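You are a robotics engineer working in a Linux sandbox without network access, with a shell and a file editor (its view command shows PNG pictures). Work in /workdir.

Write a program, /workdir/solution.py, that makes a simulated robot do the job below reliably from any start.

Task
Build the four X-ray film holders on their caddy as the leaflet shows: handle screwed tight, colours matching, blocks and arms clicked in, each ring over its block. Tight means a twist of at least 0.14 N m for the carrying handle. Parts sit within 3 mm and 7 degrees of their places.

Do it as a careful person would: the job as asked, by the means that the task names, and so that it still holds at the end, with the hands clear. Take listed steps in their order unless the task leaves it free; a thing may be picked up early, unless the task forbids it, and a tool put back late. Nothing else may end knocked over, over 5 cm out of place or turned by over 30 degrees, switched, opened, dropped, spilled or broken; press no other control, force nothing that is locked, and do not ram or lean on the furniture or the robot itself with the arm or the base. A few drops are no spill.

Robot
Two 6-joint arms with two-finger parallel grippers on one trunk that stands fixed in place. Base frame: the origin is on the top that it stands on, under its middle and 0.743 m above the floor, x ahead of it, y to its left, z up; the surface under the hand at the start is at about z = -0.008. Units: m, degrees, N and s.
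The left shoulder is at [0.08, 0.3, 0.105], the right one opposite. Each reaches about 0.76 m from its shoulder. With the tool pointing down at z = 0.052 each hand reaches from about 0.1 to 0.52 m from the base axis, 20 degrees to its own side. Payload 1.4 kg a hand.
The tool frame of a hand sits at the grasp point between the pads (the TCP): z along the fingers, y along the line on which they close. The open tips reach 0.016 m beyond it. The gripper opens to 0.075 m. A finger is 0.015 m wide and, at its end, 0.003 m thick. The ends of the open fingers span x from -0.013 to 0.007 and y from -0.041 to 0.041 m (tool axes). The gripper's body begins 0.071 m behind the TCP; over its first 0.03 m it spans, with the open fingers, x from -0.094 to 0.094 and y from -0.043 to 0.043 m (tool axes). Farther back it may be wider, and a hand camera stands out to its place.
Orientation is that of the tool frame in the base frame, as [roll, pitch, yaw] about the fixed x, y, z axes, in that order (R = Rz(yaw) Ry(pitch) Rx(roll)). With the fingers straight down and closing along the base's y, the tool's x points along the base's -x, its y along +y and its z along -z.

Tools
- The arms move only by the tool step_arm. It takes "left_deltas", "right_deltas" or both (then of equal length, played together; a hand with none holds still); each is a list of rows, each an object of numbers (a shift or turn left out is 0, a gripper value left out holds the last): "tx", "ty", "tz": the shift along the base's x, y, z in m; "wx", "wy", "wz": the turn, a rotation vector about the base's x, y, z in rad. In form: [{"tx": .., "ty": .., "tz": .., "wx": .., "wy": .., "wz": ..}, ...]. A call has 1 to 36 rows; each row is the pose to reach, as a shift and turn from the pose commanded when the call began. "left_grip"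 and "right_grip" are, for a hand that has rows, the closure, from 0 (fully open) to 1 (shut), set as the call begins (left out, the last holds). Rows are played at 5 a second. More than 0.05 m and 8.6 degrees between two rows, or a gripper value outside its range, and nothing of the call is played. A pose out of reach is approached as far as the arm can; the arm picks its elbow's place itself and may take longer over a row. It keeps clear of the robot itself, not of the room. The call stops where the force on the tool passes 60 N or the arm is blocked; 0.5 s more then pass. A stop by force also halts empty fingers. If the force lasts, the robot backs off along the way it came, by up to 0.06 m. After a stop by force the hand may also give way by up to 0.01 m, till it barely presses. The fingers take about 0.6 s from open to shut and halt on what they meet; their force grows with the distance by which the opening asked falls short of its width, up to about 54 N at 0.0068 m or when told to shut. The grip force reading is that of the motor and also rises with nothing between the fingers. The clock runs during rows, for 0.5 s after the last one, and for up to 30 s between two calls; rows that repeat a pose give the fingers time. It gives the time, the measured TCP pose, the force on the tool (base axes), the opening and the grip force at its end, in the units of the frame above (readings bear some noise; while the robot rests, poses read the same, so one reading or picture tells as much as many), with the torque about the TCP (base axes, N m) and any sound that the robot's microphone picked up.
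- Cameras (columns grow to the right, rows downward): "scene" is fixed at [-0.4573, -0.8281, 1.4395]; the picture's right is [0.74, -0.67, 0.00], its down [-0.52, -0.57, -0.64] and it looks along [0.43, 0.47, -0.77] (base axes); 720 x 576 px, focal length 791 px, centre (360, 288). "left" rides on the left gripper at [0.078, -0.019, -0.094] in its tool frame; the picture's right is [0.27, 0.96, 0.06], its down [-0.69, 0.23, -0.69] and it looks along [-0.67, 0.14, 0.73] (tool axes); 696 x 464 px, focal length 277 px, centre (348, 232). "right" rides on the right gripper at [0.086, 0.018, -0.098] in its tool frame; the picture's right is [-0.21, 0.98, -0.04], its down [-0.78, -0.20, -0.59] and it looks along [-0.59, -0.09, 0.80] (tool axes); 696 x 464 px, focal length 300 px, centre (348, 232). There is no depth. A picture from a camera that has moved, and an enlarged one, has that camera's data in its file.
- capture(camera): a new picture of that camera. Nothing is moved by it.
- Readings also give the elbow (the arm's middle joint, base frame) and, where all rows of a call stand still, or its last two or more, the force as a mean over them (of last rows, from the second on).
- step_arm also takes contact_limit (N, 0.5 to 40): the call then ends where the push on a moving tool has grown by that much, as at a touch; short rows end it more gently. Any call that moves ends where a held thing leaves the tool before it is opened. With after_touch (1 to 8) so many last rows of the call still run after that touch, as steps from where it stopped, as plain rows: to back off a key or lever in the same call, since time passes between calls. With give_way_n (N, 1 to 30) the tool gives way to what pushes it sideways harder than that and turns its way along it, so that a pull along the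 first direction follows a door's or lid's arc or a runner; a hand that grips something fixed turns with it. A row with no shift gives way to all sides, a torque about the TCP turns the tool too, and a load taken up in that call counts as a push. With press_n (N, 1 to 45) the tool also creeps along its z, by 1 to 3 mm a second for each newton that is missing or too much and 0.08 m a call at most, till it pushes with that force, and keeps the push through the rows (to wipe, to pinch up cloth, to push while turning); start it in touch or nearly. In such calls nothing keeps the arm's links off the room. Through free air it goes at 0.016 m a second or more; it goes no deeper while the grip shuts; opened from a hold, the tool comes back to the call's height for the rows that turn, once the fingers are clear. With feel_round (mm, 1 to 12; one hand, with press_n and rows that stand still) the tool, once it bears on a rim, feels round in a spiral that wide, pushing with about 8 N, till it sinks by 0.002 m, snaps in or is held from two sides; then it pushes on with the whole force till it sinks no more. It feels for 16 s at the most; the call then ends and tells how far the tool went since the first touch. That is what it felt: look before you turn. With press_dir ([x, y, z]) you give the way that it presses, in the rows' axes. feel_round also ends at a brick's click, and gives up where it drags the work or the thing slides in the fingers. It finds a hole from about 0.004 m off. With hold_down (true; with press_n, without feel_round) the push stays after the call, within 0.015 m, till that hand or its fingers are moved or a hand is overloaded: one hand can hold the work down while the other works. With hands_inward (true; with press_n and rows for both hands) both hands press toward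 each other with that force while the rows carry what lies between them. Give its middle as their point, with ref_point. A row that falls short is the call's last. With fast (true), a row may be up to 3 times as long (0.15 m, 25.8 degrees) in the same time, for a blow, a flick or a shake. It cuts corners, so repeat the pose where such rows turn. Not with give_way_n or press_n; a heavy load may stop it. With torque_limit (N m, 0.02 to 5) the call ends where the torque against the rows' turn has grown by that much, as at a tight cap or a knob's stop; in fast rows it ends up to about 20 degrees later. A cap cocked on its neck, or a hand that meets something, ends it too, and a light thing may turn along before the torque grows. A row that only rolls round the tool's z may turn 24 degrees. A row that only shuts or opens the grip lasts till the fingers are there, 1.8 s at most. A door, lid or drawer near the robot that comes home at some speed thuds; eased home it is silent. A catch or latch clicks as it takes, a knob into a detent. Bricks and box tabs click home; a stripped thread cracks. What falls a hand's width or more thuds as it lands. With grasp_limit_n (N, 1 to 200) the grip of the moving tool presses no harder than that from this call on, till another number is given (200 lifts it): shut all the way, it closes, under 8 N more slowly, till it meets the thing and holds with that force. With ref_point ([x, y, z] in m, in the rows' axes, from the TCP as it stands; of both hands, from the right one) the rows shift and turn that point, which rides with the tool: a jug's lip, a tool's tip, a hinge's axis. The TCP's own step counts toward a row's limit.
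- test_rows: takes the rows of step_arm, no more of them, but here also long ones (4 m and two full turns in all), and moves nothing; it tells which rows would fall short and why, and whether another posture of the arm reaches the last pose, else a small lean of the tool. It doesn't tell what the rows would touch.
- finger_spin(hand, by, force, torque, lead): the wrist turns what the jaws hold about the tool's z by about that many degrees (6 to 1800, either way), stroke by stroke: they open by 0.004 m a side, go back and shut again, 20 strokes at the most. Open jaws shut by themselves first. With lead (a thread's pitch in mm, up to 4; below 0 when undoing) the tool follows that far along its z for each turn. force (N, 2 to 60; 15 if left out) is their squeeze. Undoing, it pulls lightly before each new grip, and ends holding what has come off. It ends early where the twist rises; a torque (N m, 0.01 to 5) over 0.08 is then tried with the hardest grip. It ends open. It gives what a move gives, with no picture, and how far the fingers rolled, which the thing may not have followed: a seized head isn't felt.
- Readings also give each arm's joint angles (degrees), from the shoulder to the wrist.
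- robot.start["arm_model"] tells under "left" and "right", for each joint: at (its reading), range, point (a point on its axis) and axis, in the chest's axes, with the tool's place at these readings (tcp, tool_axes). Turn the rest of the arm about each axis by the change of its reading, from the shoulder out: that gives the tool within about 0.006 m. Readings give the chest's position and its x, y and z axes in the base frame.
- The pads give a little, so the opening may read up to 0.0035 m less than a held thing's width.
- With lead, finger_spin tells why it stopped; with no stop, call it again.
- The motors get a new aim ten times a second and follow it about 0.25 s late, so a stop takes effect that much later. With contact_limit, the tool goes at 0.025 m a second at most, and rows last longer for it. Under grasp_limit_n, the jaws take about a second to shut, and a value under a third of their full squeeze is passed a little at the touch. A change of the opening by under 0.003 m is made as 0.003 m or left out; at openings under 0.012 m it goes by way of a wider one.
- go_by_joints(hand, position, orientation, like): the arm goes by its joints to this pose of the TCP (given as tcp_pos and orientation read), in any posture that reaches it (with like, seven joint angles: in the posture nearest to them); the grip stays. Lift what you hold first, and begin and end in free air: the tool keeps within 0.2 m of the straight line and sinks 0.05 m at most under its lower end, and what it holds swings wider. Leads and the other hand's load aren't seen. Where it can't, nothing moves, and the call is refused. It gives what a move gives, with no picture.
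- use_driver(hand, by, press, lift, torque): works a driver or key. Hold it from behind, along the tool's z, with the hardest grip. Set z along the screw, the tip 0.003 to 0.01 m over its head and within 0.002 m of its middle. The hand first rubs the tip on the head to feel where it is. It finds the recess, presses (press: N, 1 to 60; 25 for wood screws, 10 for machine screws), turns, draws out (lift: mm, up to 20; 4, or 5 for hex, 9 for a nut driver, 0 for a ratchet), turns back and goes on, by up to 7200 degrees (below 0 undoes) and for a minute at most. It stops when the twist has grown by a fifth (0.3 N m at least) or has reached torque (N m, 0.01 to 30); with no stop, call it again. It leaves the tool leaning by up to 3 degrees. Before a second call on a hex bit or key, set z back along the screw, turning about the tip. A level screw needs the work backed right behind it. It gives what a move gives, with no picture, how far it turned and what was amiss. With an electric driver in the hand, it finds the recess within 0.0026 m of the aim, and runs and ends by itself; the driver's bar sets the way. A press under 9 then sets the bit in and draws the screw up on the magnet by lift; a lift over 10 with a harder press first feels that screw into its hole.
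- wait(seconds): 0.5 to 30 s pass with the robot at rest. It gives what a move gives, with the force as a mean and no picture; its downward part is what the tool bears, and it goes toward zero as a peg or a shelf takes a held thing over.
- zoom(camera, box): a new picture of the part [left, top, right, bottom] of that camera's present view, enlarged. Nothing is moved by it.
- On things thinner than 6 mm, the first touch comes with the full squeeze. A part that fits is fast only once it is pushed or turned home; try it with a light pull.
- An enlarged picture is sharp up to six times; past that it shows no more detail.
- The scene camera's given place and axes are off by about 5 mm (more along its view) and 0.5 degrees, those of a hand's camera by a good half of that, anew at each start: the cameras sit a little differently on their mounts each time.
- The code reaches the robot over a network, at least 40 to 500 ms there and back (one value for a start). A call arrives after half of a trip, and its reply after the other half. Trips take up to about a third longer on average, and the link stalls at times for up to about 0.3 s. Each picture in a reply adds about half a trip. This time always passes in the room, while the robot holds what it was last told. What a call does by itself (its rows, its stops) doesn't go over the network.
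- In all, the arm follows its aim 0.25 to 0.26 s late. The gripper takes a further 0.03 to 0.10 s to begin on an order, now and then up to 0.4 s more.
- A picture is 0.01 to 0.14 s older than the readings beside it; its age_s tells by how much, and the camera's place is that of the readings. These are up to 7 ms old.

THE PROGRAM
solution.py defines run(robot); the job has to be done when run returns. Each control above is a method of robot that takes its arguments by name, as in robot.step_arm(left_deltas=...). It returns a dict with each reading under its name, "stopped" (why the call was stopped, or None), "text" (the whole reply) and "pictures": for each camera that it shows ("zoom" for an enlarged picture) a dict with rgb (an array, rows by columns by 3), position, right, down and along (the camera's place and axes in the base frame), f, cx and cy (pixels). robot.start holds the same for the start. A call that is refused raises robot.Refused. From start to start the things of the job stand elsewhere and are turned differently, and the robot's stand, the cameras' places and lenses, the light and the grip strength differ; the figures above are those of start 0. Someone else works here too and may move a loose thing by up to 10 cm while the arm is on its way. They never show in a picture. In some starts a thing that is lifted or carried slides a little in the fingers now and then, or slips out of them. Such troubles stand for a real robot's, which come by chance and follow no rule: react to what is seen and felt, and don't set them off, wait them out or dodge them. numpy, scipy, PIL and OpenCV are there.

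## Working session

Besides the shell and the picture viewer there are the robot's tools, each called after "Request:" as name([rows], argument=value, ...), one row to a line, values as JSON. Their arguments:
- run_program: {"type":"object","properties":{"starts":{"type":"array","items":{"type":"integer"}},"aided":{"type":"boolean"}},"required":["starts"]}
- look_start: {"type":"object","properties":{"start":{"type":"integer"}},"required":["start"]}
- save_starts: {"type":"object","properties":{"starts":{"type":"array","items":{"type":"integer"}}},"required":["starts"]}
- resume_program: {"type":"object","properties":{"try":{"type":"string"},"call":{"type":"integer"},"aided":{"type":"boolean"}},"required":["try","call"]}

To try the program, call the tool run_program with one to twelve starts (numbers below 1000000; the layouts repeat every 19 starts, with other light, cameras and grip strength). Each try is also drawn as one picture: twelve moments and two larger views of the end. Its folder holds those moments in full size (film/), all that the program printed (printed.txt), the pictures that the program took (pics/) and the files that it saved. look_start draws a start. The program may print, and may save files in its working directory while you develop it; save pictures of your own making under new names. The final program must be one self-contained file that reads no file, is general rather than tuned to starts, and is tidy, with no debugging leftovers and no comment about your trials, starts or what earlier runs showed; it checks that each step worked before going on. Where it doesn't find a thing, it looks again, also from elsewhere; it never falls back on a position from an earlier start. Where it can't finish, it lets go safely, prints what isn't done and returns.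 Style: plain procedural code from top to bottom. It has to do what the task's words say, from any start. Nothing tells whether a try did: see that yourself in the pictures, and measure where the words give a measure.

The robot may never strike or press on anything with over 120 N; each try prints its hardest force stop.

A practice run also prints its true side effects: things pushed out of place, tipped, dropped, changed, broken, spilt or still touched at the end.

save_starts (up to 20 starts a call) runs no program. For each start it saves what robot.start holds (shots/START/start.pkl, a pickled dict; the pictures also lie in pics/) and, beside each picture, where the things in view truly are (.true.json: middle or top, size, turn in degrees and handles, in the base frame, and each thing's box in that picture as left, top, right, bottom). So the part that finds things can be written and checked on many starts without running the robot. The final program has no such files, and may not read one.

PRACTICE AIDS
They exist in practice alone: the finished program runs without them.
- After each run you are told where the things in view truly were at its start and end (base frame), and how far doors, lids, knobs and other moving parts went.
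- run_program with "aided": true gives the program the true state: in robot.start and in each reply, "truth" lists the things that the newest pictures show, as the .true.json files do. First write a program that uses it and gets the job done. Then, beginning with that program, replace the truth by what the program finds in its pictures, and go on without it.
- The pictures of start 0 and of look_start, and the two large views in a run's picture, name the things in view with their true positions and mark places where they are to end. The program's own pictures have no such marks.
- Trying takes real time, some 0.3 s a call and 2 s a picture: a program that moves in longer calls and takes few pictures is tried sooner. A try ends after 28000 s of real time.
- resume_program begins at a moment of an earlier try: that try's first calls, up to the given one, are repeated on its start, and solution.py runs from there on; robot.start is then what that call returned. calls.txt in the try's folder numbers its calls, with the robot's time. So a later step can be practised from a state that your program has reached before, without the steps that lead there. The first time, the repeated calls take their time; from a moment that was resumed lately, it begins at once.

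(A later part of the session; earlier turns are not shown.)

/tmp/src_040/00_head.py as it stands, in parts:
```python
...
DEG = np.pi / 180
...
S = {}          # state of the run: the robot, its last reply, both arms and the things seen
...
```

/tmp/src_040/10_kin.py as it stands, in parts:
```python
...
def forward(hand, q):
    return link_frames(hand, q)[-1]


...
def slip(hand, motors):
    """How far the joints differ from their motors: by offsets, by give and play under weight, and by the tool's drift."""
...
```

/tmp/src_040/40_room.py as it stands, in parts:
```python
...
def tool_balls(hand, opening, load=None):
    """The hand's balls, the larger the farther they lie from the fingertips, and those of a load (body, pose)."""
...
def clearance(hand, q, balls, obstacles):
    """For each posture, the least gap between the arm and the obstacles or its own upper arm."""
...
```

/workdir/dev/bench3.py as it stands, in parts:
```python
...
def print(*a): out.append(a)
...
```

```bash
cd /workdir/dev; ./lg 041_start74 170 212 | cut -c1-170; python3 - <<'EOF'
import pickle,glob,numpy as np,collections
exec(open('/workdir/dev/dv.py').read())
d='/workdir/runs/041_start74/'
rec=pickle.load(open(d+'rec.pkl','rb'));c=pickle.load(open(d+'cams.pkl','rb'))
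S.update(pickle.load(open(sorted(glob.glob(d+'S_0175*'))[0],'rb')))
n=max(k for k in c if k<195)
for name,T in c[n][5].items(): S['things'][name]['T']=T
h='left'
print(S[h]['drift']*1000,S[h]['offsets']/DEG)
for r in rec:
    if 186<=r[0]<=207 and r[1]==h:
        q=r[3]+slip(h,r[3]);T=forward(h,q);print(r[0],r[3]/DEG,(r[2]-r[3])/DEG,T[:3,3]*1000,T[:3,2],r[4][:3],round(r[5]*1000),[round(float(clearance(h,q[None],tool_balls(h,r[5]),[(t['body'],t['T'])])[0]*1000),1) for n,t in S['things'].items() if n in('left foot','handle')],clearance(h,q[None],tool_balls(h,r[5]),[])*1000)
EOF
```

```text
172 The green block has clicked in.
172 begin red block
172 plan left w46 lean -22>+46 tbl(8,12,t36) [2.1 6.0|1.2 0.4]
175 fit ['red block'] 0.74 0.09 [237.6 401.41 42.41] up [-0.7 -0.21 -0.68]
175 fit ['red block'] 1.00 0.99 [245.55 397.44 4.8 ] up [-0. -0.01 1. ]
175 seen [ 11.76 0.31 -15.31 -105.18 -67.29 -87.61] open 51.8 51.9
175 SETBACK the red block lies otherwise than it did
175 plan left w13 lean +31>+30 SEAT [0.6 2.2|0.0 0.4]
177 fit ['red block'] 0.99 0.00 [245.79 398.66 4.07] up [-0. 0.01 1. ]
177 seen [-0.14 1.81 1.66 -0.99 -0.61 -0.25] open 20.8 21.1
178 line [-0.09 -0.6 0.19] [-0.19 0.42 0.5 -0.56 0.44 0.64] [ 1.08 -1.32 -3.19 4.52 -1.7 -1.72]
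179 down [-0.46 -0.65 6.05 0.12 -0.06 -0.15]
180 down [-0.03 -0.97 -0.44 0.11 -0.03 -0.25]
181 shut [-0.22 -0.98 -0.44 0.12 0. -0.29] open 11.6 12.1
185 hand [-0.22 -0.17 0.03 0.76 -0.1 -0.55] 0.95 6
185 work [ 1.17 -0.27 0.88 -0.04 0.01 -0. ] 0.97
186 line [-1.24 0.13 0.04] [-0.15 0.27 0.68 -0.88 0.27 -0.3 ] [ 1.14 -1.14 -3.55 4.68 -1.72 1.73]
187 line [ 0.75 -0.22 -0.19] [-0.52 -0.15 0.93 -0.77 0.73 -0.57] [ 1.14 -1.14 -3.55 4.68 -1.72 1.73]
188 line [ 0.11 -0.28 -0.12] [-0.46 -0. 0.8 -0.7 0.74 -0.58] [ 1.14 -1.14 -3.55 4.68 -1.72 1.73]
190 work [-0.16 -0.29 1. 0.01 -0.03 0.02] 0.94
190 miss [0.29 0.02 8.22] [-0.16 0.08 -0.14]
191 in [ 0.68 -0.08 1.21 -0.02 -0.13 0.03] [0.2, 1.8, 6.4]
192 push 12 [-1.49 -0.04 -1.06 -0.23 0.43 -0.01] [-0.1, 0.2, 11.4]
193 push 22 [-5.47 0.37 -4.74 -0.02 1.63 0. ] [1.0, 0.2, 18.4]
194 push 30 [-7.98 1.1 -7.32 -0.05 2.17 0.25] [1.2, -0.2, 25.8]
195 !! row 3 (row 3: the arm would meet the robot's body; short by 0.004 m and 1.0 degrees)
195 push 37 [-8.38 0.81 -7.71 -0.1 2.33 0.2 ] [0.1, 1.7, 29.2]
196 !! row 1 (row 1: the arm would meet the robot's body; short by 0.003 m and 1.0 degrees)
196 push 43 [-8.38 0.81 -7.71 -0.1 2.33 0.2 ] [-0.8, 1.7, 28.9]
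197 !! row 2 (row 2: the arm would meet the robot's body; short by 0.006 m and 1.0 degrees)
197 push 48 [-8.38 0.81 -7.71 -0.1 2.33 0.2 ] [-0.4, 1.6, 28.6]
204 sync left
204 SETBACK the left arm did not get where it was sent
208 work [ 0.32 0.8 0.03 -0. 0. 0.19] 0.08
208 SETBACK the caddy is not where it was
212 work [-0.09 0.11 0.1 -0.02 0.01 -0.04] 0.90
212 plan left w20 lean +8>+7 SEAT [0.1 0.4|0.0 0.4]
[ 3.56  4.76 -2.18] [-0.52  0.12  0.37  0.73  0.16 -2.22]
186 [-24.72 -23.2   50.16  35.42  12.55 -19.08] [-0.01  0.23  0.69 -0.86  0.23 -0.28] [283.26 223.77  57.63] [ 0.5   0.01 -0.87] [0.6 0.2 1.9] 12 [30.0, 4.4] [30.]
187 [-24.15 -22.75  49.96  35.05  11.92 -18.75] [-0.39 -0.18  0.92 -0.74  0.7  -0.57] [285.33 223.64  57.35] [ 0.5   0.01 -0.87] [0.3 0.9 3.1] 12 [30.0, 4.4] [30.]
188 [-24.37 -23.1   50.21  35.    12.13 -18.89] [-0.33 -0.03  0.79 -0.67  0.71 -0.57] [284.56 223.56  57.42] [ 0.5   0.01 -0.87] [1.  1.1 1.8] 12 [30.0, 4.6] [30.]
191 [-24.62 -22.66  51.64  33.05  12.51 -19.18] [-0.1   0.34  1.53 -1.71  0.33 -0.3 ] [284.8  223.38  50.42] [ 0.5   0.01 -0.86] [0.2 1.8 6.4] 12 [30.0, -0.6] [30.]
192 [-24.44 -22.66  51.76  33.25  12.02 -19.22] [-0.13  1.83  2.63  5.13 -1.06 -0.17] [283.21 223.33  49.31] [ 0.5   0.01 -0.87] [-0.1  0.2 11.4] 12 [30.0, -0.8] [30.]
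193 [-24.55 -22.22  52.    33.81  11.79 -19.48] [ 0.01  2.92  4.79  9.03 -2.41 -0.12] [279.24 223.78  45.63] [ 0.48  0.01 -0.88] [ 1.   0.2 18.4] 12 [30.0, -2.4] [30.]
194 [-24.55 -22.2   52.43  33.9   11.64 -19.77] [-0.2   4.49  6.29 12.17 -3.41 -0.23] [276.66 224.32  43.05] [ 0.47  0.01 -0.88] [ 1.2 -0.2 25.8] 12 [30.0, -2.0] [30.]
195 [-24.57 -22.12  52.43  33.94  11.52 -19.79] [-0.23  5.41  8.22 14.72 -4.21 -0.6 ] [276.26 224.03  42.67] [ 0.47  0.01 -0.88] [ 0.1  1.7 29.2] 12 [30.0, -2.2] [30.]
196 [-24.57 -22.12  52.43  33.94  11.52 -19.79] [-0.34  6.38  9.53 17.03 -5.01 -0.71] [276.26 224.03  42.67] [ 0.47  0.01 -0.88] [-0.8  1.7 28.9] 12 [30.0, -2.2] [30.]
197 [-24.57 -22.12  52.43  33.94  11.52 -19.79] [-0.43  7.12 10.64 18.99 -5.64 -0.78] [276.26 224.03  42.67] [ 0.47  0.01 -0.88] [-0.4  1.6 28.6] 12 [30.0, -2.2] [30.]
198 [-24.38 -22.15  51.92  32.06  12.41 -17.99] [-0.09 -0.54 -0.28  1.    0.06 -1.17] [286.9  224.08  48.19] [ 0.5   0.01 -0.86] [-18.9   7.1  19.8] 12 [30.0, -2.6] [30.]
199 [-24.23 -22.15  51.97  31.93  12.32 -17.4 ] [-0.16  0.03 -0.05  0.14  0.05 -0.61] [287.29 224.77  48.08] [ 0.51  0.01 -0.86] [-21.    4.   23.6] 12 [30.0, -2.5] [30.]
200 [-24.04 -18.87  52.84  18.28  14.38 -16.49] [-0.35 -3.25 -0.92 13.79 -2.01 -1.52] [331.07 212.85  52.15] [ 0.64 -0.01 -0.77] [-0.1  1.4  2. ] 21 [30.0, -12.3] [30.]
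201 [-22.97 -15.62  51.18   8.19  16.3  -13.96] [-1.04 -5.46 -4.05 18.01 -1.99 -2.5 ] [373.08 208.15  69.39] [ 0.74 -0.01 -0.67] [ 0.2  3.8 -4. ] 21 [30.0, -16.4] [30.]
202 [-22.4  -14.2   42.2    3.76  16.9  -10.9 ] [-0.52 -5.21 -3.86 21.08 -0.78 -2.94] [424.19 193.86 136.12] [ 0.86 -0.04 -0.51] [-0.5  0.5 -2.6] 22 [30.0, 9.3] [30.]
203 [-12.91   5.07  16.81  62.94   1.28 -51.72] [ 5.44 -1.29  5.04  6.49 -7.6   6.58] [333.86 207.79  89.42] [ 0.09  0.01 -1.  ] [-2.1 -0.1 -1.1] 0 [30.0, 8.7] [30.]
205 [-13.01   5.15  16.31  64.27   1.33 -51.69] [-0.05 -0.23 -0.82  0.21  0.04  0.06] [330.59 208.21  91.33] [ 0.07  0.01 -1.  ] [-1.9  0.2 -2.9] 0 [30.0, 9.4] [30.]
206 [-13.04   5.14  16.15  65.18   1.35 -51.72] [-0.04 -0.19 -1.01  0.44  0.01  0.08] [327.62 208.8   92.22] [ 0.06  0.02 -1.  ] [-1.2  1.1 -1. ] 0 [30.0, 10.1] [30.]
207 [ -7.9    4.31  21.53  69.13  -5.89 -45.89] [ 0.43 -0.53  0.32  0.3  -0.43  0.74] [287.81 222.    82.54] [-0.1  -0.08 -0.99] [ 4.2 -1.6  0.9] 0 [30.0, 17.0] [30.]
```

```bash
cd /workdir/dev; sed -n 65,140p src/25_models.py; ./show 3 0.62 041_start74 $(awk '($4=="capture"||$4=="zoom") && $1>=191 && $1<=218{print $1}' ../runs/041_start74/calls.txt | tail -9)
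```

```text
def finger_solids(opening):
    sections = [[box((back, front), (side * (opening / 2 + inner), side * (opening / 2 + outer)), (z,))
                 for z, back, front, inner, outer in FINGER] for side in (1, -1)]
    return ([("dark", np.r_[a, b]) for finger in sections for a, b in zip(finger, finger[1:])]
            + [("unseen", box((-95, 9), (side * opening / 2, side * (opening / 2 + 29)), (-70, -47))) for side in (1, -1)]
            + [("unseen", box((-93, 12), (-48, 48), (-90, -59)))])


def bulk(*boxes):
    """A body that only matters as something in the way."""
    return shape([("unseen", box(*b)) for b in boxes], 1.0, 1.0)


LINK_BULK = {1: bulk(((-40, 40), (-45, 45), (-40, 304))), 2: bulk(((-40, 280), (-38, 38), (20, 100))),
             3: bulk(((-35, 110), (-40, 40), (-35, 95))),
             6: bulk(((-95, 12), (-66, 66), (-90, 12)), ((-76, -12), (-32, 32), (-195, -90)),
                     ((-12, 104), (-35, 35), (-128, -78)))}


def beads(first, last, count):
    """A row of balls: x, y, z, radius."""
    return np.linspace(first, last, count) * MM


LINK_BALLS = {1: beads((0, 0, 170, 40), (0, 0, 264, 50), 3), 2: beads((20, 0, 55, 42), (245, 0, 60, 42), 7),
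              3: np.r_[beads((74, 0, 0, 36), (74, 0, 62, 38), 3), beads((30, 0, 45, 40), (30, 0, 45, 40), 1)]}


def hand_balls(hand, opening):
    """Balls that fill the gripper and its camera, in the tool's frame."""
    rows = []
    for z, count in ((10, 3), (5, 3), (0, 4), (-6, 4), (-13, 4), (-21, 4), (-31, 4), (-42, 4)):
        back, front, inner, outer = (np.interp(-z, -FINGER[:, 0], column) for column in FINGER[:, 1:].T)
        y, r = opening / MM / 2 + (inner + outer) / 2, (outer - inner) / 2
        rows += [beads((back + r, side * y, z, r), (front - 0.8 * r, side * y, z, r), count) for side in (1, -1)]
    for side in (1, -1):
        y = side * (opening / MM / 2 + 13)
        rows += [beads((-82, y, -59, 12), (-3, y, -57, 12), 6), beads((-77, side * 29, -73, 16), (-8, side * 29, -73, 16), 4)]
    lens = S[hand]["mount"][:3, 3] / MM - 9 * S[hand]["mount"][:3, 2]
    rows += [beads((-77, 0, -74, 16), (-8, 0, -74, 16), 4), beads((-44, 0, -100, 32), (-44, 0, -166, 34), 3),
             beads((-5, 0, -120, 14), (*lens[:2] - [8, 0], -118, 12), 6), beads((*lens, 18), (*lens, 18), 1)]
    return np.concatenate(rows)


def body_balls(body):
    """Balls along the edges of a body's solids."""
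    rows = []
    for low, high in zip(body["low"], body["high"]):
        r = min((high - low).min() / 2, 5 * MM)
        counts = np.where(high - low < 12 * MM, 1, np.ceil((high - low - 2 * r) / (9 * MM)) + 1).astype(int)
        grid = [np.linspace(a + r, b - r, n) if n > 1 else [(a + b) / 2] for a, b, n in zip(low, high, counts)]
        r = max([r] + list((high - low)[counts == 1] / 2))
        rows += [(*p, r) for p in itertools.product(*grid)]
    return np.array(rows)
```

View /tmp/m.png

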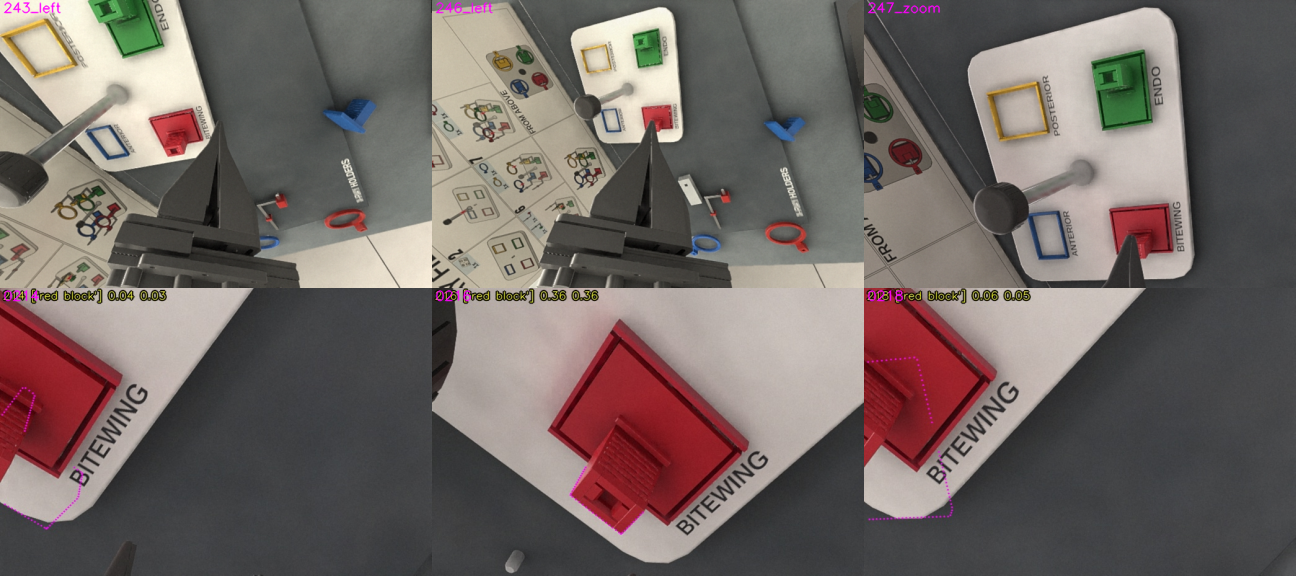

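```bash
cd /workdir/dev; grep -A3 -E "^== 19[5-7]$" ../runs/041_start74/texts.txt | cut -c1-420 | grep -v "^left_\|^clock"; echo; grep -h -i "out of reach\|short by" ../runs/0[1-4]*/texts.txt | sed -E 's/[0-9.]+/N/g; s/(N, )+N/N../g' | cut -c1-330 | sort | uniq -c | sort -rn | head -12; grep -l "robot's body" ../runs/0[1-4]*/texts.txt; cat src/70_find.py; grep -n -A32 "^def likeness" src/30_vision.py
```

```text
== 195
--
== 196
--
== 197

     13 left hand out of reach, approached as far as the arm can: row N (row N: the arm would meet the robot's body; short by N m and N degrees)
     11 left hand out of reach, approached as far as the arm can: row N (row N: joint N at its end (N is at the shoulder); short by N m and N degrees)
      2 left hand out of reach, approached as far as the arm can: row N (row N: joint N.. at its end (N is at the shoulder); short by N m and N degrees)
      1 right hand out of reach, approached as far as the arm can: row N (row N: the arm would meet the robot's body; short by N m and N degrees)
../runs/022_start1/texts.txt
../runs/027_start0/texts.txt
../runs/029_start14/texts.txt
../runs/030_start22/texts.txt
../runs/030_start25/texts.txt
../runs/031_start41/texts.txt
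../runs/036_start24/texts.txt
../runs/041_start74/texts.txt
# ---------------------------------------------------------------- finding the parts

LOOSE_DOUBT = [10 * MM] * 3 + [0.25] * 3


def resting_turns(body):
    """The ways in which a body can lie on a flat top, and how far it can be tipped from each without falling over."""
    weights = [ConvexHull(c).volume * (3 if tone == "steel" else 1) for c, tone in zip(body["corners"], body["tones"])]
    points = body["points"] - np.average([c.mean(0) for c in body["corners"]], axis=0, weights=weights)
    turns, sways = [], []
    for face in ConvexHull(points).equations:
        R = pose(R=Rotation.align_vectors([-Z], [face[:3]])[0].as_matrix())
        feet = place(R, points[points @ face[:3] + face[3] > -0.2 * MM])
        sway = np.arctan(ConvexHull(feet[:, :2], qhull_options="QJ").equations[:, 2].max() / face[3])
        if sway > 2 * DEG and all(R[2] @ other[2] < 0.99 for other in turns):
            turns.append(R)
            sways.append(sway)
    return np.array(turns), np.array(sways)


def spun(turns, step):
    return (turn(Z, np.arange(0, 360, step) * DEG)[:, None] @ turns).reshape(-1, 4, 4)


def any_turn(part):
    return np.r_[part["turns"], pose(R=Rotation.from_quat(DICE.normal(size=(4000, 4))).as_matrix())]


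def unexplained(picture, colour):
    """The pixels of a colour that no known thing accounts for."""
    mask = colour_mask(picture, colour)
    known = np.zeros_like(mask)
    for body, T in standing() + [(h["body"], tool_pose(k) @ h["in_hand"]) for k in HANDS for h in [S[k]["held"]] if h]:
        for corners in (c for c, tone in zip(body["corners"], body["tones"]) if tone == colour):
            pixels, depth = project(picture, place(T, corners))
            if depth.min() > 0.02:
                hull = cv2.convexHull(pixels.round().astype(np.int32))
                cv2.fillConvexPoly(known, hull, 1)
                cv2.polylines(known, [hull], True, 1, int(3 + 4 * MM * picture["f"] / depth.min()))
    return mask & (1 - known)


def patches(mask):
    contours = cv2.findContours(mask, cv2.RETR_CCOMP, cv2.CHAIN_APPROX_NONE)
    return [c[:, 0].astype(float) for c, family in zip(contours[0], contours[1][0] if contours[0] else [])
            if family[3] < 0 and cv2.contourArea(c) > 30]


def landmark(mask, contour, part):
    """The pixel in the middle of a patch, or of the hole in it, and the part's points that surround that middle."""
    corners = part["body"]["corners"]
    holes = patches(cv2.fillPoly(np.zeros_like(mask), [contour.astype(np.int32)], 1) & (1 - mask))
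    holes = [hole for hole in holes if len(hole) > 0.3 * len(contour)]
    if part["kind"] == "ring" and holes:
        contour, corners = max(holes, key=len), corners[2:]
    return (contour.min(0) + contour.max(0)) / 2, corners[0] if part["kind"] == "arm" else np.concatenate(corners)


def guesses(picture, mask, contour, part, turns, count=8):
    """The likeliest poses of a part that shows as a patch, and how far each is off the patch."""
    body, eye = part["body"], picture["camera"][:3, 3]
    points, colours = coloured_points(body, 130)
    middle, anchor = landmark(mask, contour, part)
    ray = sight_line(picture, middle)
    floor = floor_under(np.array([eye + ray * (0.01 - eye[2]) / ray[2]]))[0]
    centre = place(turns, anchor.mean(0))
    height = floor + centre[:, 2] - place(turns, body["points"])[..., 2].min(1)
    aim = np.tile(middle, (len(turns), 1))
    for _ in range(2):
        rays = sight_line(picture, aim)
        T = pose(eye + rays * ((height - eye[2]) / rays[:, 2])[:, None] - centre) @ turns
        pixels = project(picture, place(T, anchor))[0]
        aim += middle - (pixels.min(1) + pixels.max(1)) / 2
    cost = off_colour(picture, {part["colour"]: distances_from(mask)}, points, colours, T, 6 * MM)
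    short = np.argsort(cost)[:500]
    T, cost = T[short], cost[short]
    pixels, depth = project(picture, place(T, points))
    rim = contour[::len(contour) // 32 + 1]
    squares = (pixels ** 2).sum(-1)[..., None] - 2 * pixels @ rim.T + (rim ** 2).sum(1)
    cost += np.minimum(np.sqrt(squares.min(1).clip(0)) * depth.mean() / picture["f"], 8 * MM).mean(1)
    chosen = []
    for i in np.argsort(cost)[:40 * count]:
        if len(chosen) < count and (not chosen or norm(offset(T[chosen], T[i])[:, 3:]).min() > 25 * DEG):
            chosen.append(i)
    return T[chosen], cost[chosen]


def likeness(views, body, T, usually_shown=0.7):
    """How well the views bear out a pose: the share of the outline found, lessened where much of it is hidden."""
    found = seen = whole = 0
    for picture, screens in views:
        edges = edge_profiles(picture, body, T, screens, MM)
        if edges:
            weight = edge_errors(edges, T, max(1.5, 0.4 * MM / edges["grain"]))[1][~edges["crease"]]
            wide = dict(picture, centre=picture["centre"] + 1e4, size=picture["size"] + 2e4)
            shown, full = (len(outline(*args, 5000)[0]) for args in ((picture, body, T, screens), (wide, body, T, [])))
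            found, seen, whole = found + shown * (weight > 0.15).mean(), seen + shown, max(whole, full)
    return found / max(seen, usually_shown * whole, 1)


def hover_of(body, T):
    """How far a body is above the table, the board or the caddy."""
    points = place(T, body["points"])
    shifts = np.array([X, -X, Y, -Y]) * 5 * MM
    return (points[:, 2] - np.min([floor_under(points + shift) for shift in shifts], 0)).min()


def best_fit(views, body, starts, reach, doubt=LOOSE_DOUBT, usually_shown=0.7):
    """The best pose fitted from several starts, its likeness, and that of the best different pose."""
    def tried(T, reach, prior):
        T = fit(views, body, T, reach, doubt, prior)[0]
        above_floor = np.interp(hover_of(body, T), [-25 * MM, -6 * MM], [0, 1])
        return likeness(views, body, T, usually_shown) * above_floor, T, prior

    results = [tried(T, reach, T) for T in starts]
    for _ in range(10):
        score, T, prior = max(results, key=lambda result: result[0])
        if not 0.35 < score < 0.9:
            break
        shaken = nudged(T, DICE.normal(size=6) * np.minimum(doubt, [1.5 * MM] * 3 + [0.07] * 3))
        results.append(tried(shaken, DICE.choice([2.4, 4]) * MM, prior))
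    score, T, _ = max(results, key=lambda result: result[0])
    return T, score, max([0] + [other for other, pose, _ in results if norm(offset(pose, T)[3:]) > 20 * DEG])


def settled(part, T):
    """A pose moved onto the floor, where it misses it by no more than a picture can tell."""
    hover = hover_of(part["body"], T)
    return raised(T, -hover) if hover < 3 * MM else T


def scattered(T, count):
    return [T, *nudged(T, DICE.normal(size=(count, 6)) * np.repeat([4 * MM, 5 * DEG], 3))]


def poses_to_try(picture, part, T):
    """Poses round a given one, and those that the largest patches of the part's colour suggest."""
    starts = scattered(T, 10)
    if part["kind"] == "ring":
        starts += scattered(T @ pose(5 * MM * Z) @ turn(X, np.pi), 3)
    if part["colour"]:
        mask = unexplained(picture, part["colour"])
        for contour in sorted(patches(mask), key=len)[-2:]:
            if sight_line(picture, contour.mean(0))[2] < -0.3:
                starts += list(guesses(picture, mask, contour, part, part["turns"], 4)[0])
    return starts


def inspect(part, T):
    """Looks from two sides whether a part lies at or near a pose, and notes its place if it does."""
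    body, views = part["body"], []
    hand, distance = nearer_hand(T[:3, 3]), 0.11 + 1.3 * body["radius"]
    for first in (True, False):
        points = place(T, body["points"])
        if not go_and_see(hand, points, (distance, 1.5 * distance), (38, 65), views):
            return
        views.insert(0, (photograph(hand, points, 14 * MM), screens_for(hand)))
        T, score, _ = best_fit(views, body, poses_to_try(views[0][0], part, T) if first else scattered(T, 3), 6 * MM)
        alone = fit(views[:1], body, T, 3 * MM, [2 * MM] * 3 + [2 * DEG] * 3)[0]
        if score < 0.55 or likeness(views[:1], body, alone, 0.3) < 0.62:
            return
    part["T"] = settled(part, T)


def missing_parts():
    return [t for t in S["things"].values() if "kind" in t and t["T"] is None and all(S[hand]["held"] is not t for hand in HANDS)]


def behind_leaflet(picture, points):
    leaflet = S["things"]["leaflet"]
    return hidden(picture["camera"][:3, 3], points, [(leaflet["body"], leaflet["T"], 0.0)])


def recognise(hand, wide, thorough):
    """Looks closely at each unexplained patch of colour that may be a missing part. Returns the finds that are in doubt."""
    eye, in_doubt = wide["camera"][:3, 3], []
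    for colour in sorted({part["colour"] for part in missing_parts()} & set(HUES)):
        mask = unexplained(wide, colour)
        for contour in sorted(patches(mask), key=len, reverse=True):
            ray = sight_line(wide, contour.mean(0))
            spot = eye + ray * (0.01 - eye[2]) / min(ray[2], -0.01)
            span = np.ptp(contour, axis=0).max() * project(wide, spot)[1] / wide["f"]
            if ray[2] > -0.4 or norm(spot - eye) > 0.5 or not 0.012 < span < 0.2 or behind_leaflet(wide, spot[None])[0]:
                continue
            wanted = [part for part in missing_parts() if part["colour"] == colour]
            options = [(part, *guesses(wide, mask, contour, part, any_turn(part) if thorough else part["turns"])) for part in wanted]
            for part, starts, costs in sorted(options, key=lambda option: option[2][0]):
                if costs[0] > 5 * MM:
                    break
                close = photograph(hand, place(starts[costs < costs[0] + 0.7 * MM], part["body"]["points"]).reshape(-1, 3), 8 * MM)
                T, score, rival = best_fit([(close, screens_for(hand))], part["body"], starts, 5 * MM)
                # Seen along its axis, a ring looks the same either way up.
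                two_faced = part["kind"] == "ring" and abs(ray @ T[:3, 2]) > 0.93
                if score > 0.78 and score - rival > 0.04 + 0.5 * (1 - score) and not two_faced:
                    part["T"] = T
                    break
                if score > 0.7:
                    in_doubt.append((part, T))
    return in_doubt


def edge_field(picture, screens):
    """At each pixel that the gripper leaves free, the doubled direction across the edges near it."""
    gx, gy = (cv2.Sobel(picture["layers"][..., 3], cv2.CV_32F, *order, scale=0.25) for order in ((1, 0), (0, 1)))
    field = cv2.merge([gx * gx - gy * gy, 2 * gx * gy]) / (gx * gx + gy * gy + 12)[..., None]
    grid = np.stack(np.meshgrid(*(np.arange(4, size, 8) for size in picture["size"])), -1)
    eye = picture["camera"][:3, 3]
    covered = hidden(eye, eye + 0.16 * sight_line(picture, grid.reshape(-1, 2)), screens)
    covered = cv2.resize(cv2.dilate(covered.reshape(grid.shape[:2]).astype(np.float32), None), tuple(picture["size"]))
    return cv2.GaussianBlur(field, (0, 0), 1.5) * (1 - covered[..., None])


def handle_evidence(picture, field, T):
    """For each pose, how much the picture's edges follow the sides of the handle."""
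    profile = np.array([(2, 11), (22, 5), (42, 5), (62, 5), (82, 5), (118, 14), (123, 14), (129, 14)])
    heights, radii = profile.T * S["scale"] * MM
    middle = place(T, 0.06 * Z)
    near = np.flatnonzero(in_frame(picture, project(picture, middle)[0]) & (norm(middle - picture["camera"][:3, 3]) < 0.4))
    near = near[~behind_leaflet(picture, middle[near])]
    pixels, depth = project(picture, place(T[near], np.outer(heights, Z)))
    across = unit((pixels[:, -1:] - pixels[:, :1])[..., ::-1] * [1, -1] + 1e-9)
    doubled = np.stack([across[..., 0] ** 2 - across[..., 1] ** 2, 2 * across[..., 0] * across[..., 1]], -1)
    sides = []
    for side in (1, -1):
        at = pixels + side * across * (radii * picture["f"] / depth)[..., None]
        column, row = np.clip(at + 0.5, 0, picture["size"] - 1).astype(int).transpose(2, 0, 1)
        sides.append((field[row, column] * doubled).sum(-1) * in_frame(picture, at))
    evidence = np.zeros(len(T))
    evidence[near] = (np.minimum(*sides) + np.mean(sides, 0)).mean(1).clip(0) ** 2
    return evidence


def find_handle(views, spots, turns):
    """Searches the views for the handle at the spots and in each of the turns, then looks closely at the likeliest place."""
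    part = S["things"]["handle"]
    body, fields, starts = part["body"], [edge_field(*view) for view in views], []
    for R in turns:
        ends = place(R, np.outer([-0.06, 0.06], Z))
        bottoms = [place(R, corners)[:, 2].min() for corners in body["corners"][::2]]
        heights = np.max([floor_under(spots + end) - bottom for end, bottom in zip(ends, bottoms)], 0)
        T = pose(np.c_[spots[:, :2] - place(R, body["middle"])[:2], heights]) @ R
        evidence = sum(handle_evidence(picture, field, T) for (picture, _), field in zip(views, fields))
        for wrong in part["not at"]:
            evidence[norm(place(T - wrong, np.outer([0, 0.12], Z))).max(1) < 0.02] = 0
        for _ in range(8 + 16 // len(turns)):
            best = evidence.argmax()
            starts.append((evidence[best], T[best]))
            evidence[norm(spots - spots[best]) < 0.012] = 0
    starts = [T for _, T in sorted(starts, key=lambda start: -start[0])[:24]]
    T, score, _ = best_fit(views, body, starts, 4 * MM, [6 * MM] * 3 + [0.08] * 3)
    if score > 0.45:
        inspect(part, T)
    part["not at"] = part["not at"][-2:] + [T] if part["T"] is None else []


def table_spots(step):
    """Places on the table that an arm can reach, clear of the furniture."""
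    spots = np.array(list(itertools.product(np.arange(0.0, 0.68, step), np.arange(-0.6, 0.62, step), [0.01])))
    furniture = [(S["things"][name]["body"], S["things"][name]["T"]) for name in ("leaflet", "mast", "left foot", "right foot")]
    return spots[gaps_to(furniture, spots[:, None], 0.025) > 0]


def covers(hand, q, spots):
    """For each posture, the spots that its camera sees well."""
    view = lens(hand, q)
    pixels = project(view, spots)[0] / view["size"]
    rays = spots - view["camera"][:, None, :3, 3]
    free = (pixels[..., 1] < 0.38 + 0.9 * (np.abs(pixels[..., 0] - 0.5) - 0.2).clip(0)) & (pixels[..., 1] > 0.08)
    return free & (np.abs(pixels[..., 0] - 0.5) < 0.44) & (norm(rays) < 0.42) & (rays[..., 2] < -0.55 * norm(rays))


def survey(hand, spots, interest, most, views, thorough=False):
    """Looks from up to so many places at the spots of most interest, until nothing is missing."""
    for _ in range(most):
        if not missing_parts():
            return
        take_turn(hand)
        own = interest * (norm(spots - S[hand]["base"][:3, 3]) < norm(spots - S[OTHER[hand]]["base"][:3, 3]) + 0.15)
        targets = spots[DICE.choice(len(spots), 6000, p=own / own.sum())]
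        q = viewpoints(hand, targets, (0.2, 0.36), (45, 90), len(targets))
        q = q[clearance(hand, q, moving_balls(hand), in_the_way(hand)) > TRAVEL_GAP][:300]
        if go_to_first(hand, q[np.argsort(-(covers(hand, q, spots) @ own) / (8 + effort(q, S[hand]["q"])))]):
            views.append((photograph(hand), screens_for(hand)))
            interest[covers(hand, S[hand]["q"][None], spots)[0]] *= 0.2
            for part, T in recognise(hand, views[-1][0], thorough):
                if part["T"] is None:
                    inspect(part, T)
```

```bash
cd /workdir/dev; awk '/^== 195$/,/^== 196$/' ../runs/041_start74/texts.txt | cut -c1-260 | grep -v "^right_\|chest"; sed -n 192,199p ../runs/041_start74/calls.txt | tr '\n' ' '; echo; for r in 022_start1 027_start0 029_start14 030_start22 030_start25 031_start41; do echo "# $r"; grep -B1 -A2 "robot's body" ../runs/$r/log.txt | grep -v "stops so\|'stopped in" | cut -c11-150 | tr -s ' ' | head -9; done; grep -h "at its end" ../runs/0[23]*/log.txt | cut -c11-130 | head
```

```text
== 195
clock: 411.7
left_tcp_pos: [0.2762, 0.2214, 0.0438]
left_orientation: [178.6, 28.1, 177.5]
left_wrist_force: [0.1, 1.7, 29.2]
left_torque: [-0.21, -0.16, 0.02]
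left_opening: 0.0116
left_grasp_force: 58.7
left_joint angles: [24.6, -22.1, 0.0, 142.4, 34.0, 101.5, 19.8]
left_elbow: [-0.0121, 0.3328, 0.3499]
left hand out of reach, approached as far as the arm can: row 3 (row 3: the arm would meet the robot's body; short by 0.004 m and 1.0 degrees)
left joints allow a turn about the tool's z of: [0.0, -100.0]
== 196
192 406.5 s step_arm 193 408.5 s step_arm 194 410.5 s step_arm 195 411.7 s step_arm 196 412.5 s step_arm 197 413.5 s step_arm 198 415.1 s step_arm 199 416.1 s step_arm 
# 022_start1
# 027_start0
131 sweep right [ 55.83 -164.56 6.89] [60.1 60.1 0. ] [ 0. 0.15 -0.99]
133 !! row 23 (row 23: the arm would meet the robot's body; short by 0.015 m and 6.0 degrees)
ts allow a t
134 sync right
# 029_start14
187 push 22 [-5.97 -0.02 -7.33 -0.06 1.79 -0.41] [1.1, -1.7, 17.1]
188 !! row 2 (row 2: the arm would meet the robot's body; short by 0.005 m and 1.0 degrees)
pos: [0.3861, 
188 push 30 [-6.29 1.12 -8.59 -0.05 2.12 -0.33] [0.6, -1.0, 18.8]
189 !! row 1 (row 1: the arm would meet the robot's body; short by 0.005 m and 1.0 degrees)
pos: [0.3861, 
189 push 37 [-6.38 0.95 -8.59 -0.05 2.11 -0.37] [-0.7, -0.6, 19.1]
190 !! row 1 (row 1: the arm would meet the robot's body; short by 0.004 m and 1.0 degrees)
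pos: [0.3861, 
# 030_start22
420 seen [-1.77 -0.28 -1.44 -1.16 -0.03 -0.33] open 39.4 39.9
421 !! row 2 (row 2: the arm would meet the robot's body; short by 0.004 m and 0.0 degrees)
pos: [0.3795, 
422 sync left
# 030_start25
247 line [-0.93 0.84 -0.05] [ 0.18 0.13 0.67 -0.81 -0.7 -0.82] [-1.12 -1.95 -3.34 5.28 1.7 1.68]
248 !! row 5 (row 5: the arm would meet the robot's body; short by 0.004 m and 0.0 degrees)
pos: [0.3903, 
249 sync left
# 031_start41
251 plan left w32 lean -0>+0 tbl(14,-16,t0) [1.1 6.5|0.5 0.0]
254 !! {'stopped': "stopped in row 12 (left hand): the arm was blocked (arm near the robot's body); the commanded pos
255 sync left
255 SETBACK the left arm did not get where it was sent
192    !!  row 4 (row 4: joint 6 at its end (1 is at the shoulder); short by 0.007 m and 1.0 degrees)
196    !!  row 1 (row 1: joint 6 at its end (1 is at the shoulder); short by 0.017 m and 2.0 degrees)
```

```bash
cd /workdir/dev; python3 - <<'EOF'
import pickle,glob,numpy as np,collections
exec(open('/workdir/dev/dv.py').read())
S.update(pickle.load(open(sorted(glob.glob('/workdir/runs/041_start74/S_0175*'))[0],'rb')))
for run,n,share in (('041_start74',195,2.4/6),('029_start14',188,1.4/6),('030_start25',248,1),('027_start0',133,.97),('030_start22',421,1),('031_start41',254,None)):
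    rec=pickle.load(open(f'/workdir/runs/{run}/rec.pkl','rb'))
    i=[r[0] for r in rec].index(n);a,b=rec[i-1],rec[i];h=b[1]
    m=a[2]+(b[2]-a[2])*share if share and share<.9 else b[3]
    print(run,h,m/DEG,forward(h,m)[:3,3]*1000,{k:round(float(clearance(h,m[None],tool_balls(h,b[5]),[(t['body'],t['T'])])[0]*1000),1) for k,t in S['things'].items() if k in(h+' foot','mast')},clearance(h,m[None],tool_balls(h,b[5]),[])*1000,(forward(h,m)@S[h]['mount'])[:3,3]*1000)
print()
out=[]
for f in sorted(glob.glob('/workdir/runs/03[017]_start*/rec.pkl')):
    for r in pickle.load(open(f,'rb')):
        if r[4][2]>20 and np.isfinite(r[2]).all():
            h=r[1];out.append((forward(h,r[2])[2,3]*1000,f.split('/')[3],r[0],h,forward(h,r[2])[:2,3]*1000,r[4][2],clearance(h,r[2][None],tool_balls(h,r[5]),[(t['body'],t['T']) for k,t in S['things'].items() if k in(h+' foot','mast')])[0]*1000))
print(len(out))
for o in sorted(out,key=lambda o:o[0])[:3]+sorted(out,key=lambda o:o[-1])[:5]: print(*o)
EOF
grep -n -A14 "^def screens_for" src/60_look.py; grep -n -A22 "^def hidden" src/*.py | cut -d- -f3-; grep -n -A12 "^def colour_mask\|^def coloured_points" src/30_vision.py | cut -d- -f2-; sed -n 1,24p src/25_models.py; grep -n -A14 "^def take_turn" src/60_look.py | cut -d- -f2-
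```

```text
041_start74 left [-24.77 -17.31  59.5   47.1    7.86 -20.16] [178.44 254.47  -2.14] {'left foot': -3.2, 'mast': -0.8} [-0.75] [ 84.4  234.04  84.69]
029_start14 left [-70.42 -11.32  62.18  41.88  12.53 112.53] [192.07 160.01 -13.94] {'left foot': -10.9, 'mast': 30.0} [30.] [256.26 159.07  98.66]
030_start25 left [ 20.5  -23.74  60.98  57.39 -28.42  62.39] [175.96 294.72  11.91] {'left foot': 8.6, 'mast': 19.9} [19.89] [ 91.74 376.35  67.06]
027_start0 right [103.46 -33.    50.5   60.93  -2.16 -46.14] [  63.42 -149.37   70.04] {'right foot': 13.5, 'mast': 24.4} [30.] [ 126.14 -223.87  148.79]
030_start22 left [  9.49 -36.7   50.61  71.94  -3.31 -49.51] [169.27 274.41  78.54] {'left foot': 10.6, 'mast': 10.6} [10.59] [129.63 197.47 175.02]
031_start41 left [ 13.61 -36.54  47.06  75.6   -4.38 -42.56] [165.72 281.78  94.18] {'left foot': 13.5, 'mast': 14.3} [14.28] [121.78 207.75 191.08]

353
-137.62062272128122 037_start200 197 right [207.46  71.82] 40.2 30.0
-117.8748857470639 037_start200 196 right [222.87  89.53] 36.0 30.0
-104.14173448282243 030_start32 300 left [313.73  10.94] 40.4 30.0
1.0702702591004476 031_start36 201 left [191.35 253.73] 24.5 -3.286397510780661
-7.97635143796438 037_start24 452 left [149.01  58.28] 35.5 2.162168016755079
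-34.38932836746925 030_start35 182 right [ 169.14 -164.14] 34.1 10.524031757500046
9.194019536674924 037_start24 451 left [166.25  43.3 ] 27.0 13.906240677558873
-24.947896295697742 030_start35 181 right [ 187.57 -152.57] 27.5 18.693083017256132
33:def screens_for(hand, skip=(), q=None):
34-    """Everything that may hide a thing from a hand's camera."""
35-    frames = link_frames(hand, S[hand]["q"] if q is None else q)
36-    screens = screens_standing(skip)
37-    screens += [(body, T, 0.0) for body, T in arm_bulk(OTHER[hand]) + [(LINK_BULK[1], frames[1])]]
38-    screens.append((shape(finger_solids(S[hand]["opening"] / MM), 1.0, 1.0), frames[6], 1.2 * MM))
39-    held = S[hand]["held"]
40-    if held and held["name"] not in skip:
41-        screens.append((held["body"], frames[6] @ held["in_hand"], 1.0 * MM))
42-    return screens
43-
44-
45-def viewpoints(hand, target, distances, slopes, count=4000):
46-    """Reachable postures whose camera has the target in the free half of its picture."""
47-    view = dict(S[hand]["lens"], camera=pose())
src/30_vision.py:49:def hidden(eye, points, screens, tones=None):
    """Which points lie behind one of the screens (body, pose, swell), or before one of their own tone."""
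    covered = np.zeros(len(points), bool)
    rays = points - eye
    reach = norm(rays)
    for body, T, swell in screens:
        aside = norm(np.cross(rays, place(T, body["middle"]) - eye)) / reach
        near = np.flatnonzero(~covered & (aside < body["radius"] + 2 * swell))
        if len(near):
            back = inv(T)
            entry = ray_entry(body, place(back, eye), place(back, points[near]), swell)
            blocked = entry < (1 - (1.5 * MM + swell) / reach[near])[:, None]
            if tones is not None:
                blocked |= np.isfinite(entry) & (tones[near, None] == body["tones"])
            covered[near] = blocked.any(1)
    return covered


def outline(picture, body, T, screens, most=500):
    """The body's edge points that the picture shows: indices, outward directions, which are creases."""
    eye = picture["camera"][:3, 3]
    rays = unit(body["at"] - place(inv(T), eye))
    facing = -np.einsum("nkc,nc->nk", body["normals"], rays)
# ---------------------------------------------------------------- the kit and the robot, in mm

BLOCK_FOOT = {"green": (42, 34), "red": (36, 46), "yellow": (32, 42), "blue": (40, 26)}
CORNER = {"green": (-1, -1), "red": (-1, 1), "yellow": (1, -1), "blue": (1, 1)}
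POCKET_AT = np.array([47.0, 55.0])
POST_OUT, POST_TOP, CRANK, COLLAR_TOP, ROD_TOP, PEG = 9.0, 32.0, 38.0, 50.0, 95.0, 13.0
CADDY_THICK, BOARD_THICK, STAND_HIGH, STUD_HIGH = 15.0, 8.0, 15.0, 11.0
BOARD_AT = (0.0, -28.0)
STANDS_AT = ((30.3, 212.3), (100.3, 212.3), (45.3, -281.5), (110.3, -281.5))
PIN_AT = (60.5, 151.5)
# Sections of a finger: z, back and front x, inner and outer y counted from the jaw's face.
FINGER = np.array([(12.8, -4.3, 7.2, -0.7, 1.9), (-12.9, -26.8, 7.1, -0.2, 6.5), (-37.1, -45.4, 7.2, 1.5, 16.5),
                   (-49.1, -62, 7.2, 1.6, 21.5)])


def block_solids(colour):
    x, y = np.array(BLOCK_FOOT[colour]) / 2
    return [(colour, box((-x, x), (-y, y), (0, 4))),
            (colour, box((POST_OUT - 6.5, POST_OUT + 6.5), (-10, 10), (1, POST_TOP - 0.4), 0.4))]


def square(x, half, zs, radius=0.0):
    return box((x - half, x + half), (-half, half), zs, radius)

57:def take_turn(hand):
    park(OTHER[hand])


def go_to_first(hand, candidates):
    """Goes to the first of the postures that has room round it and a way to it."""
    roomy = candidates[clearance(hand, candidates, moving_balls(hand), in_the_way(hand)) > TRAVEL_GAP]
    for q in roomy[:4]:
        try:
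            travel(hand, q)
            return True
        except Setback as setback:
            print(setback)
    return False
```

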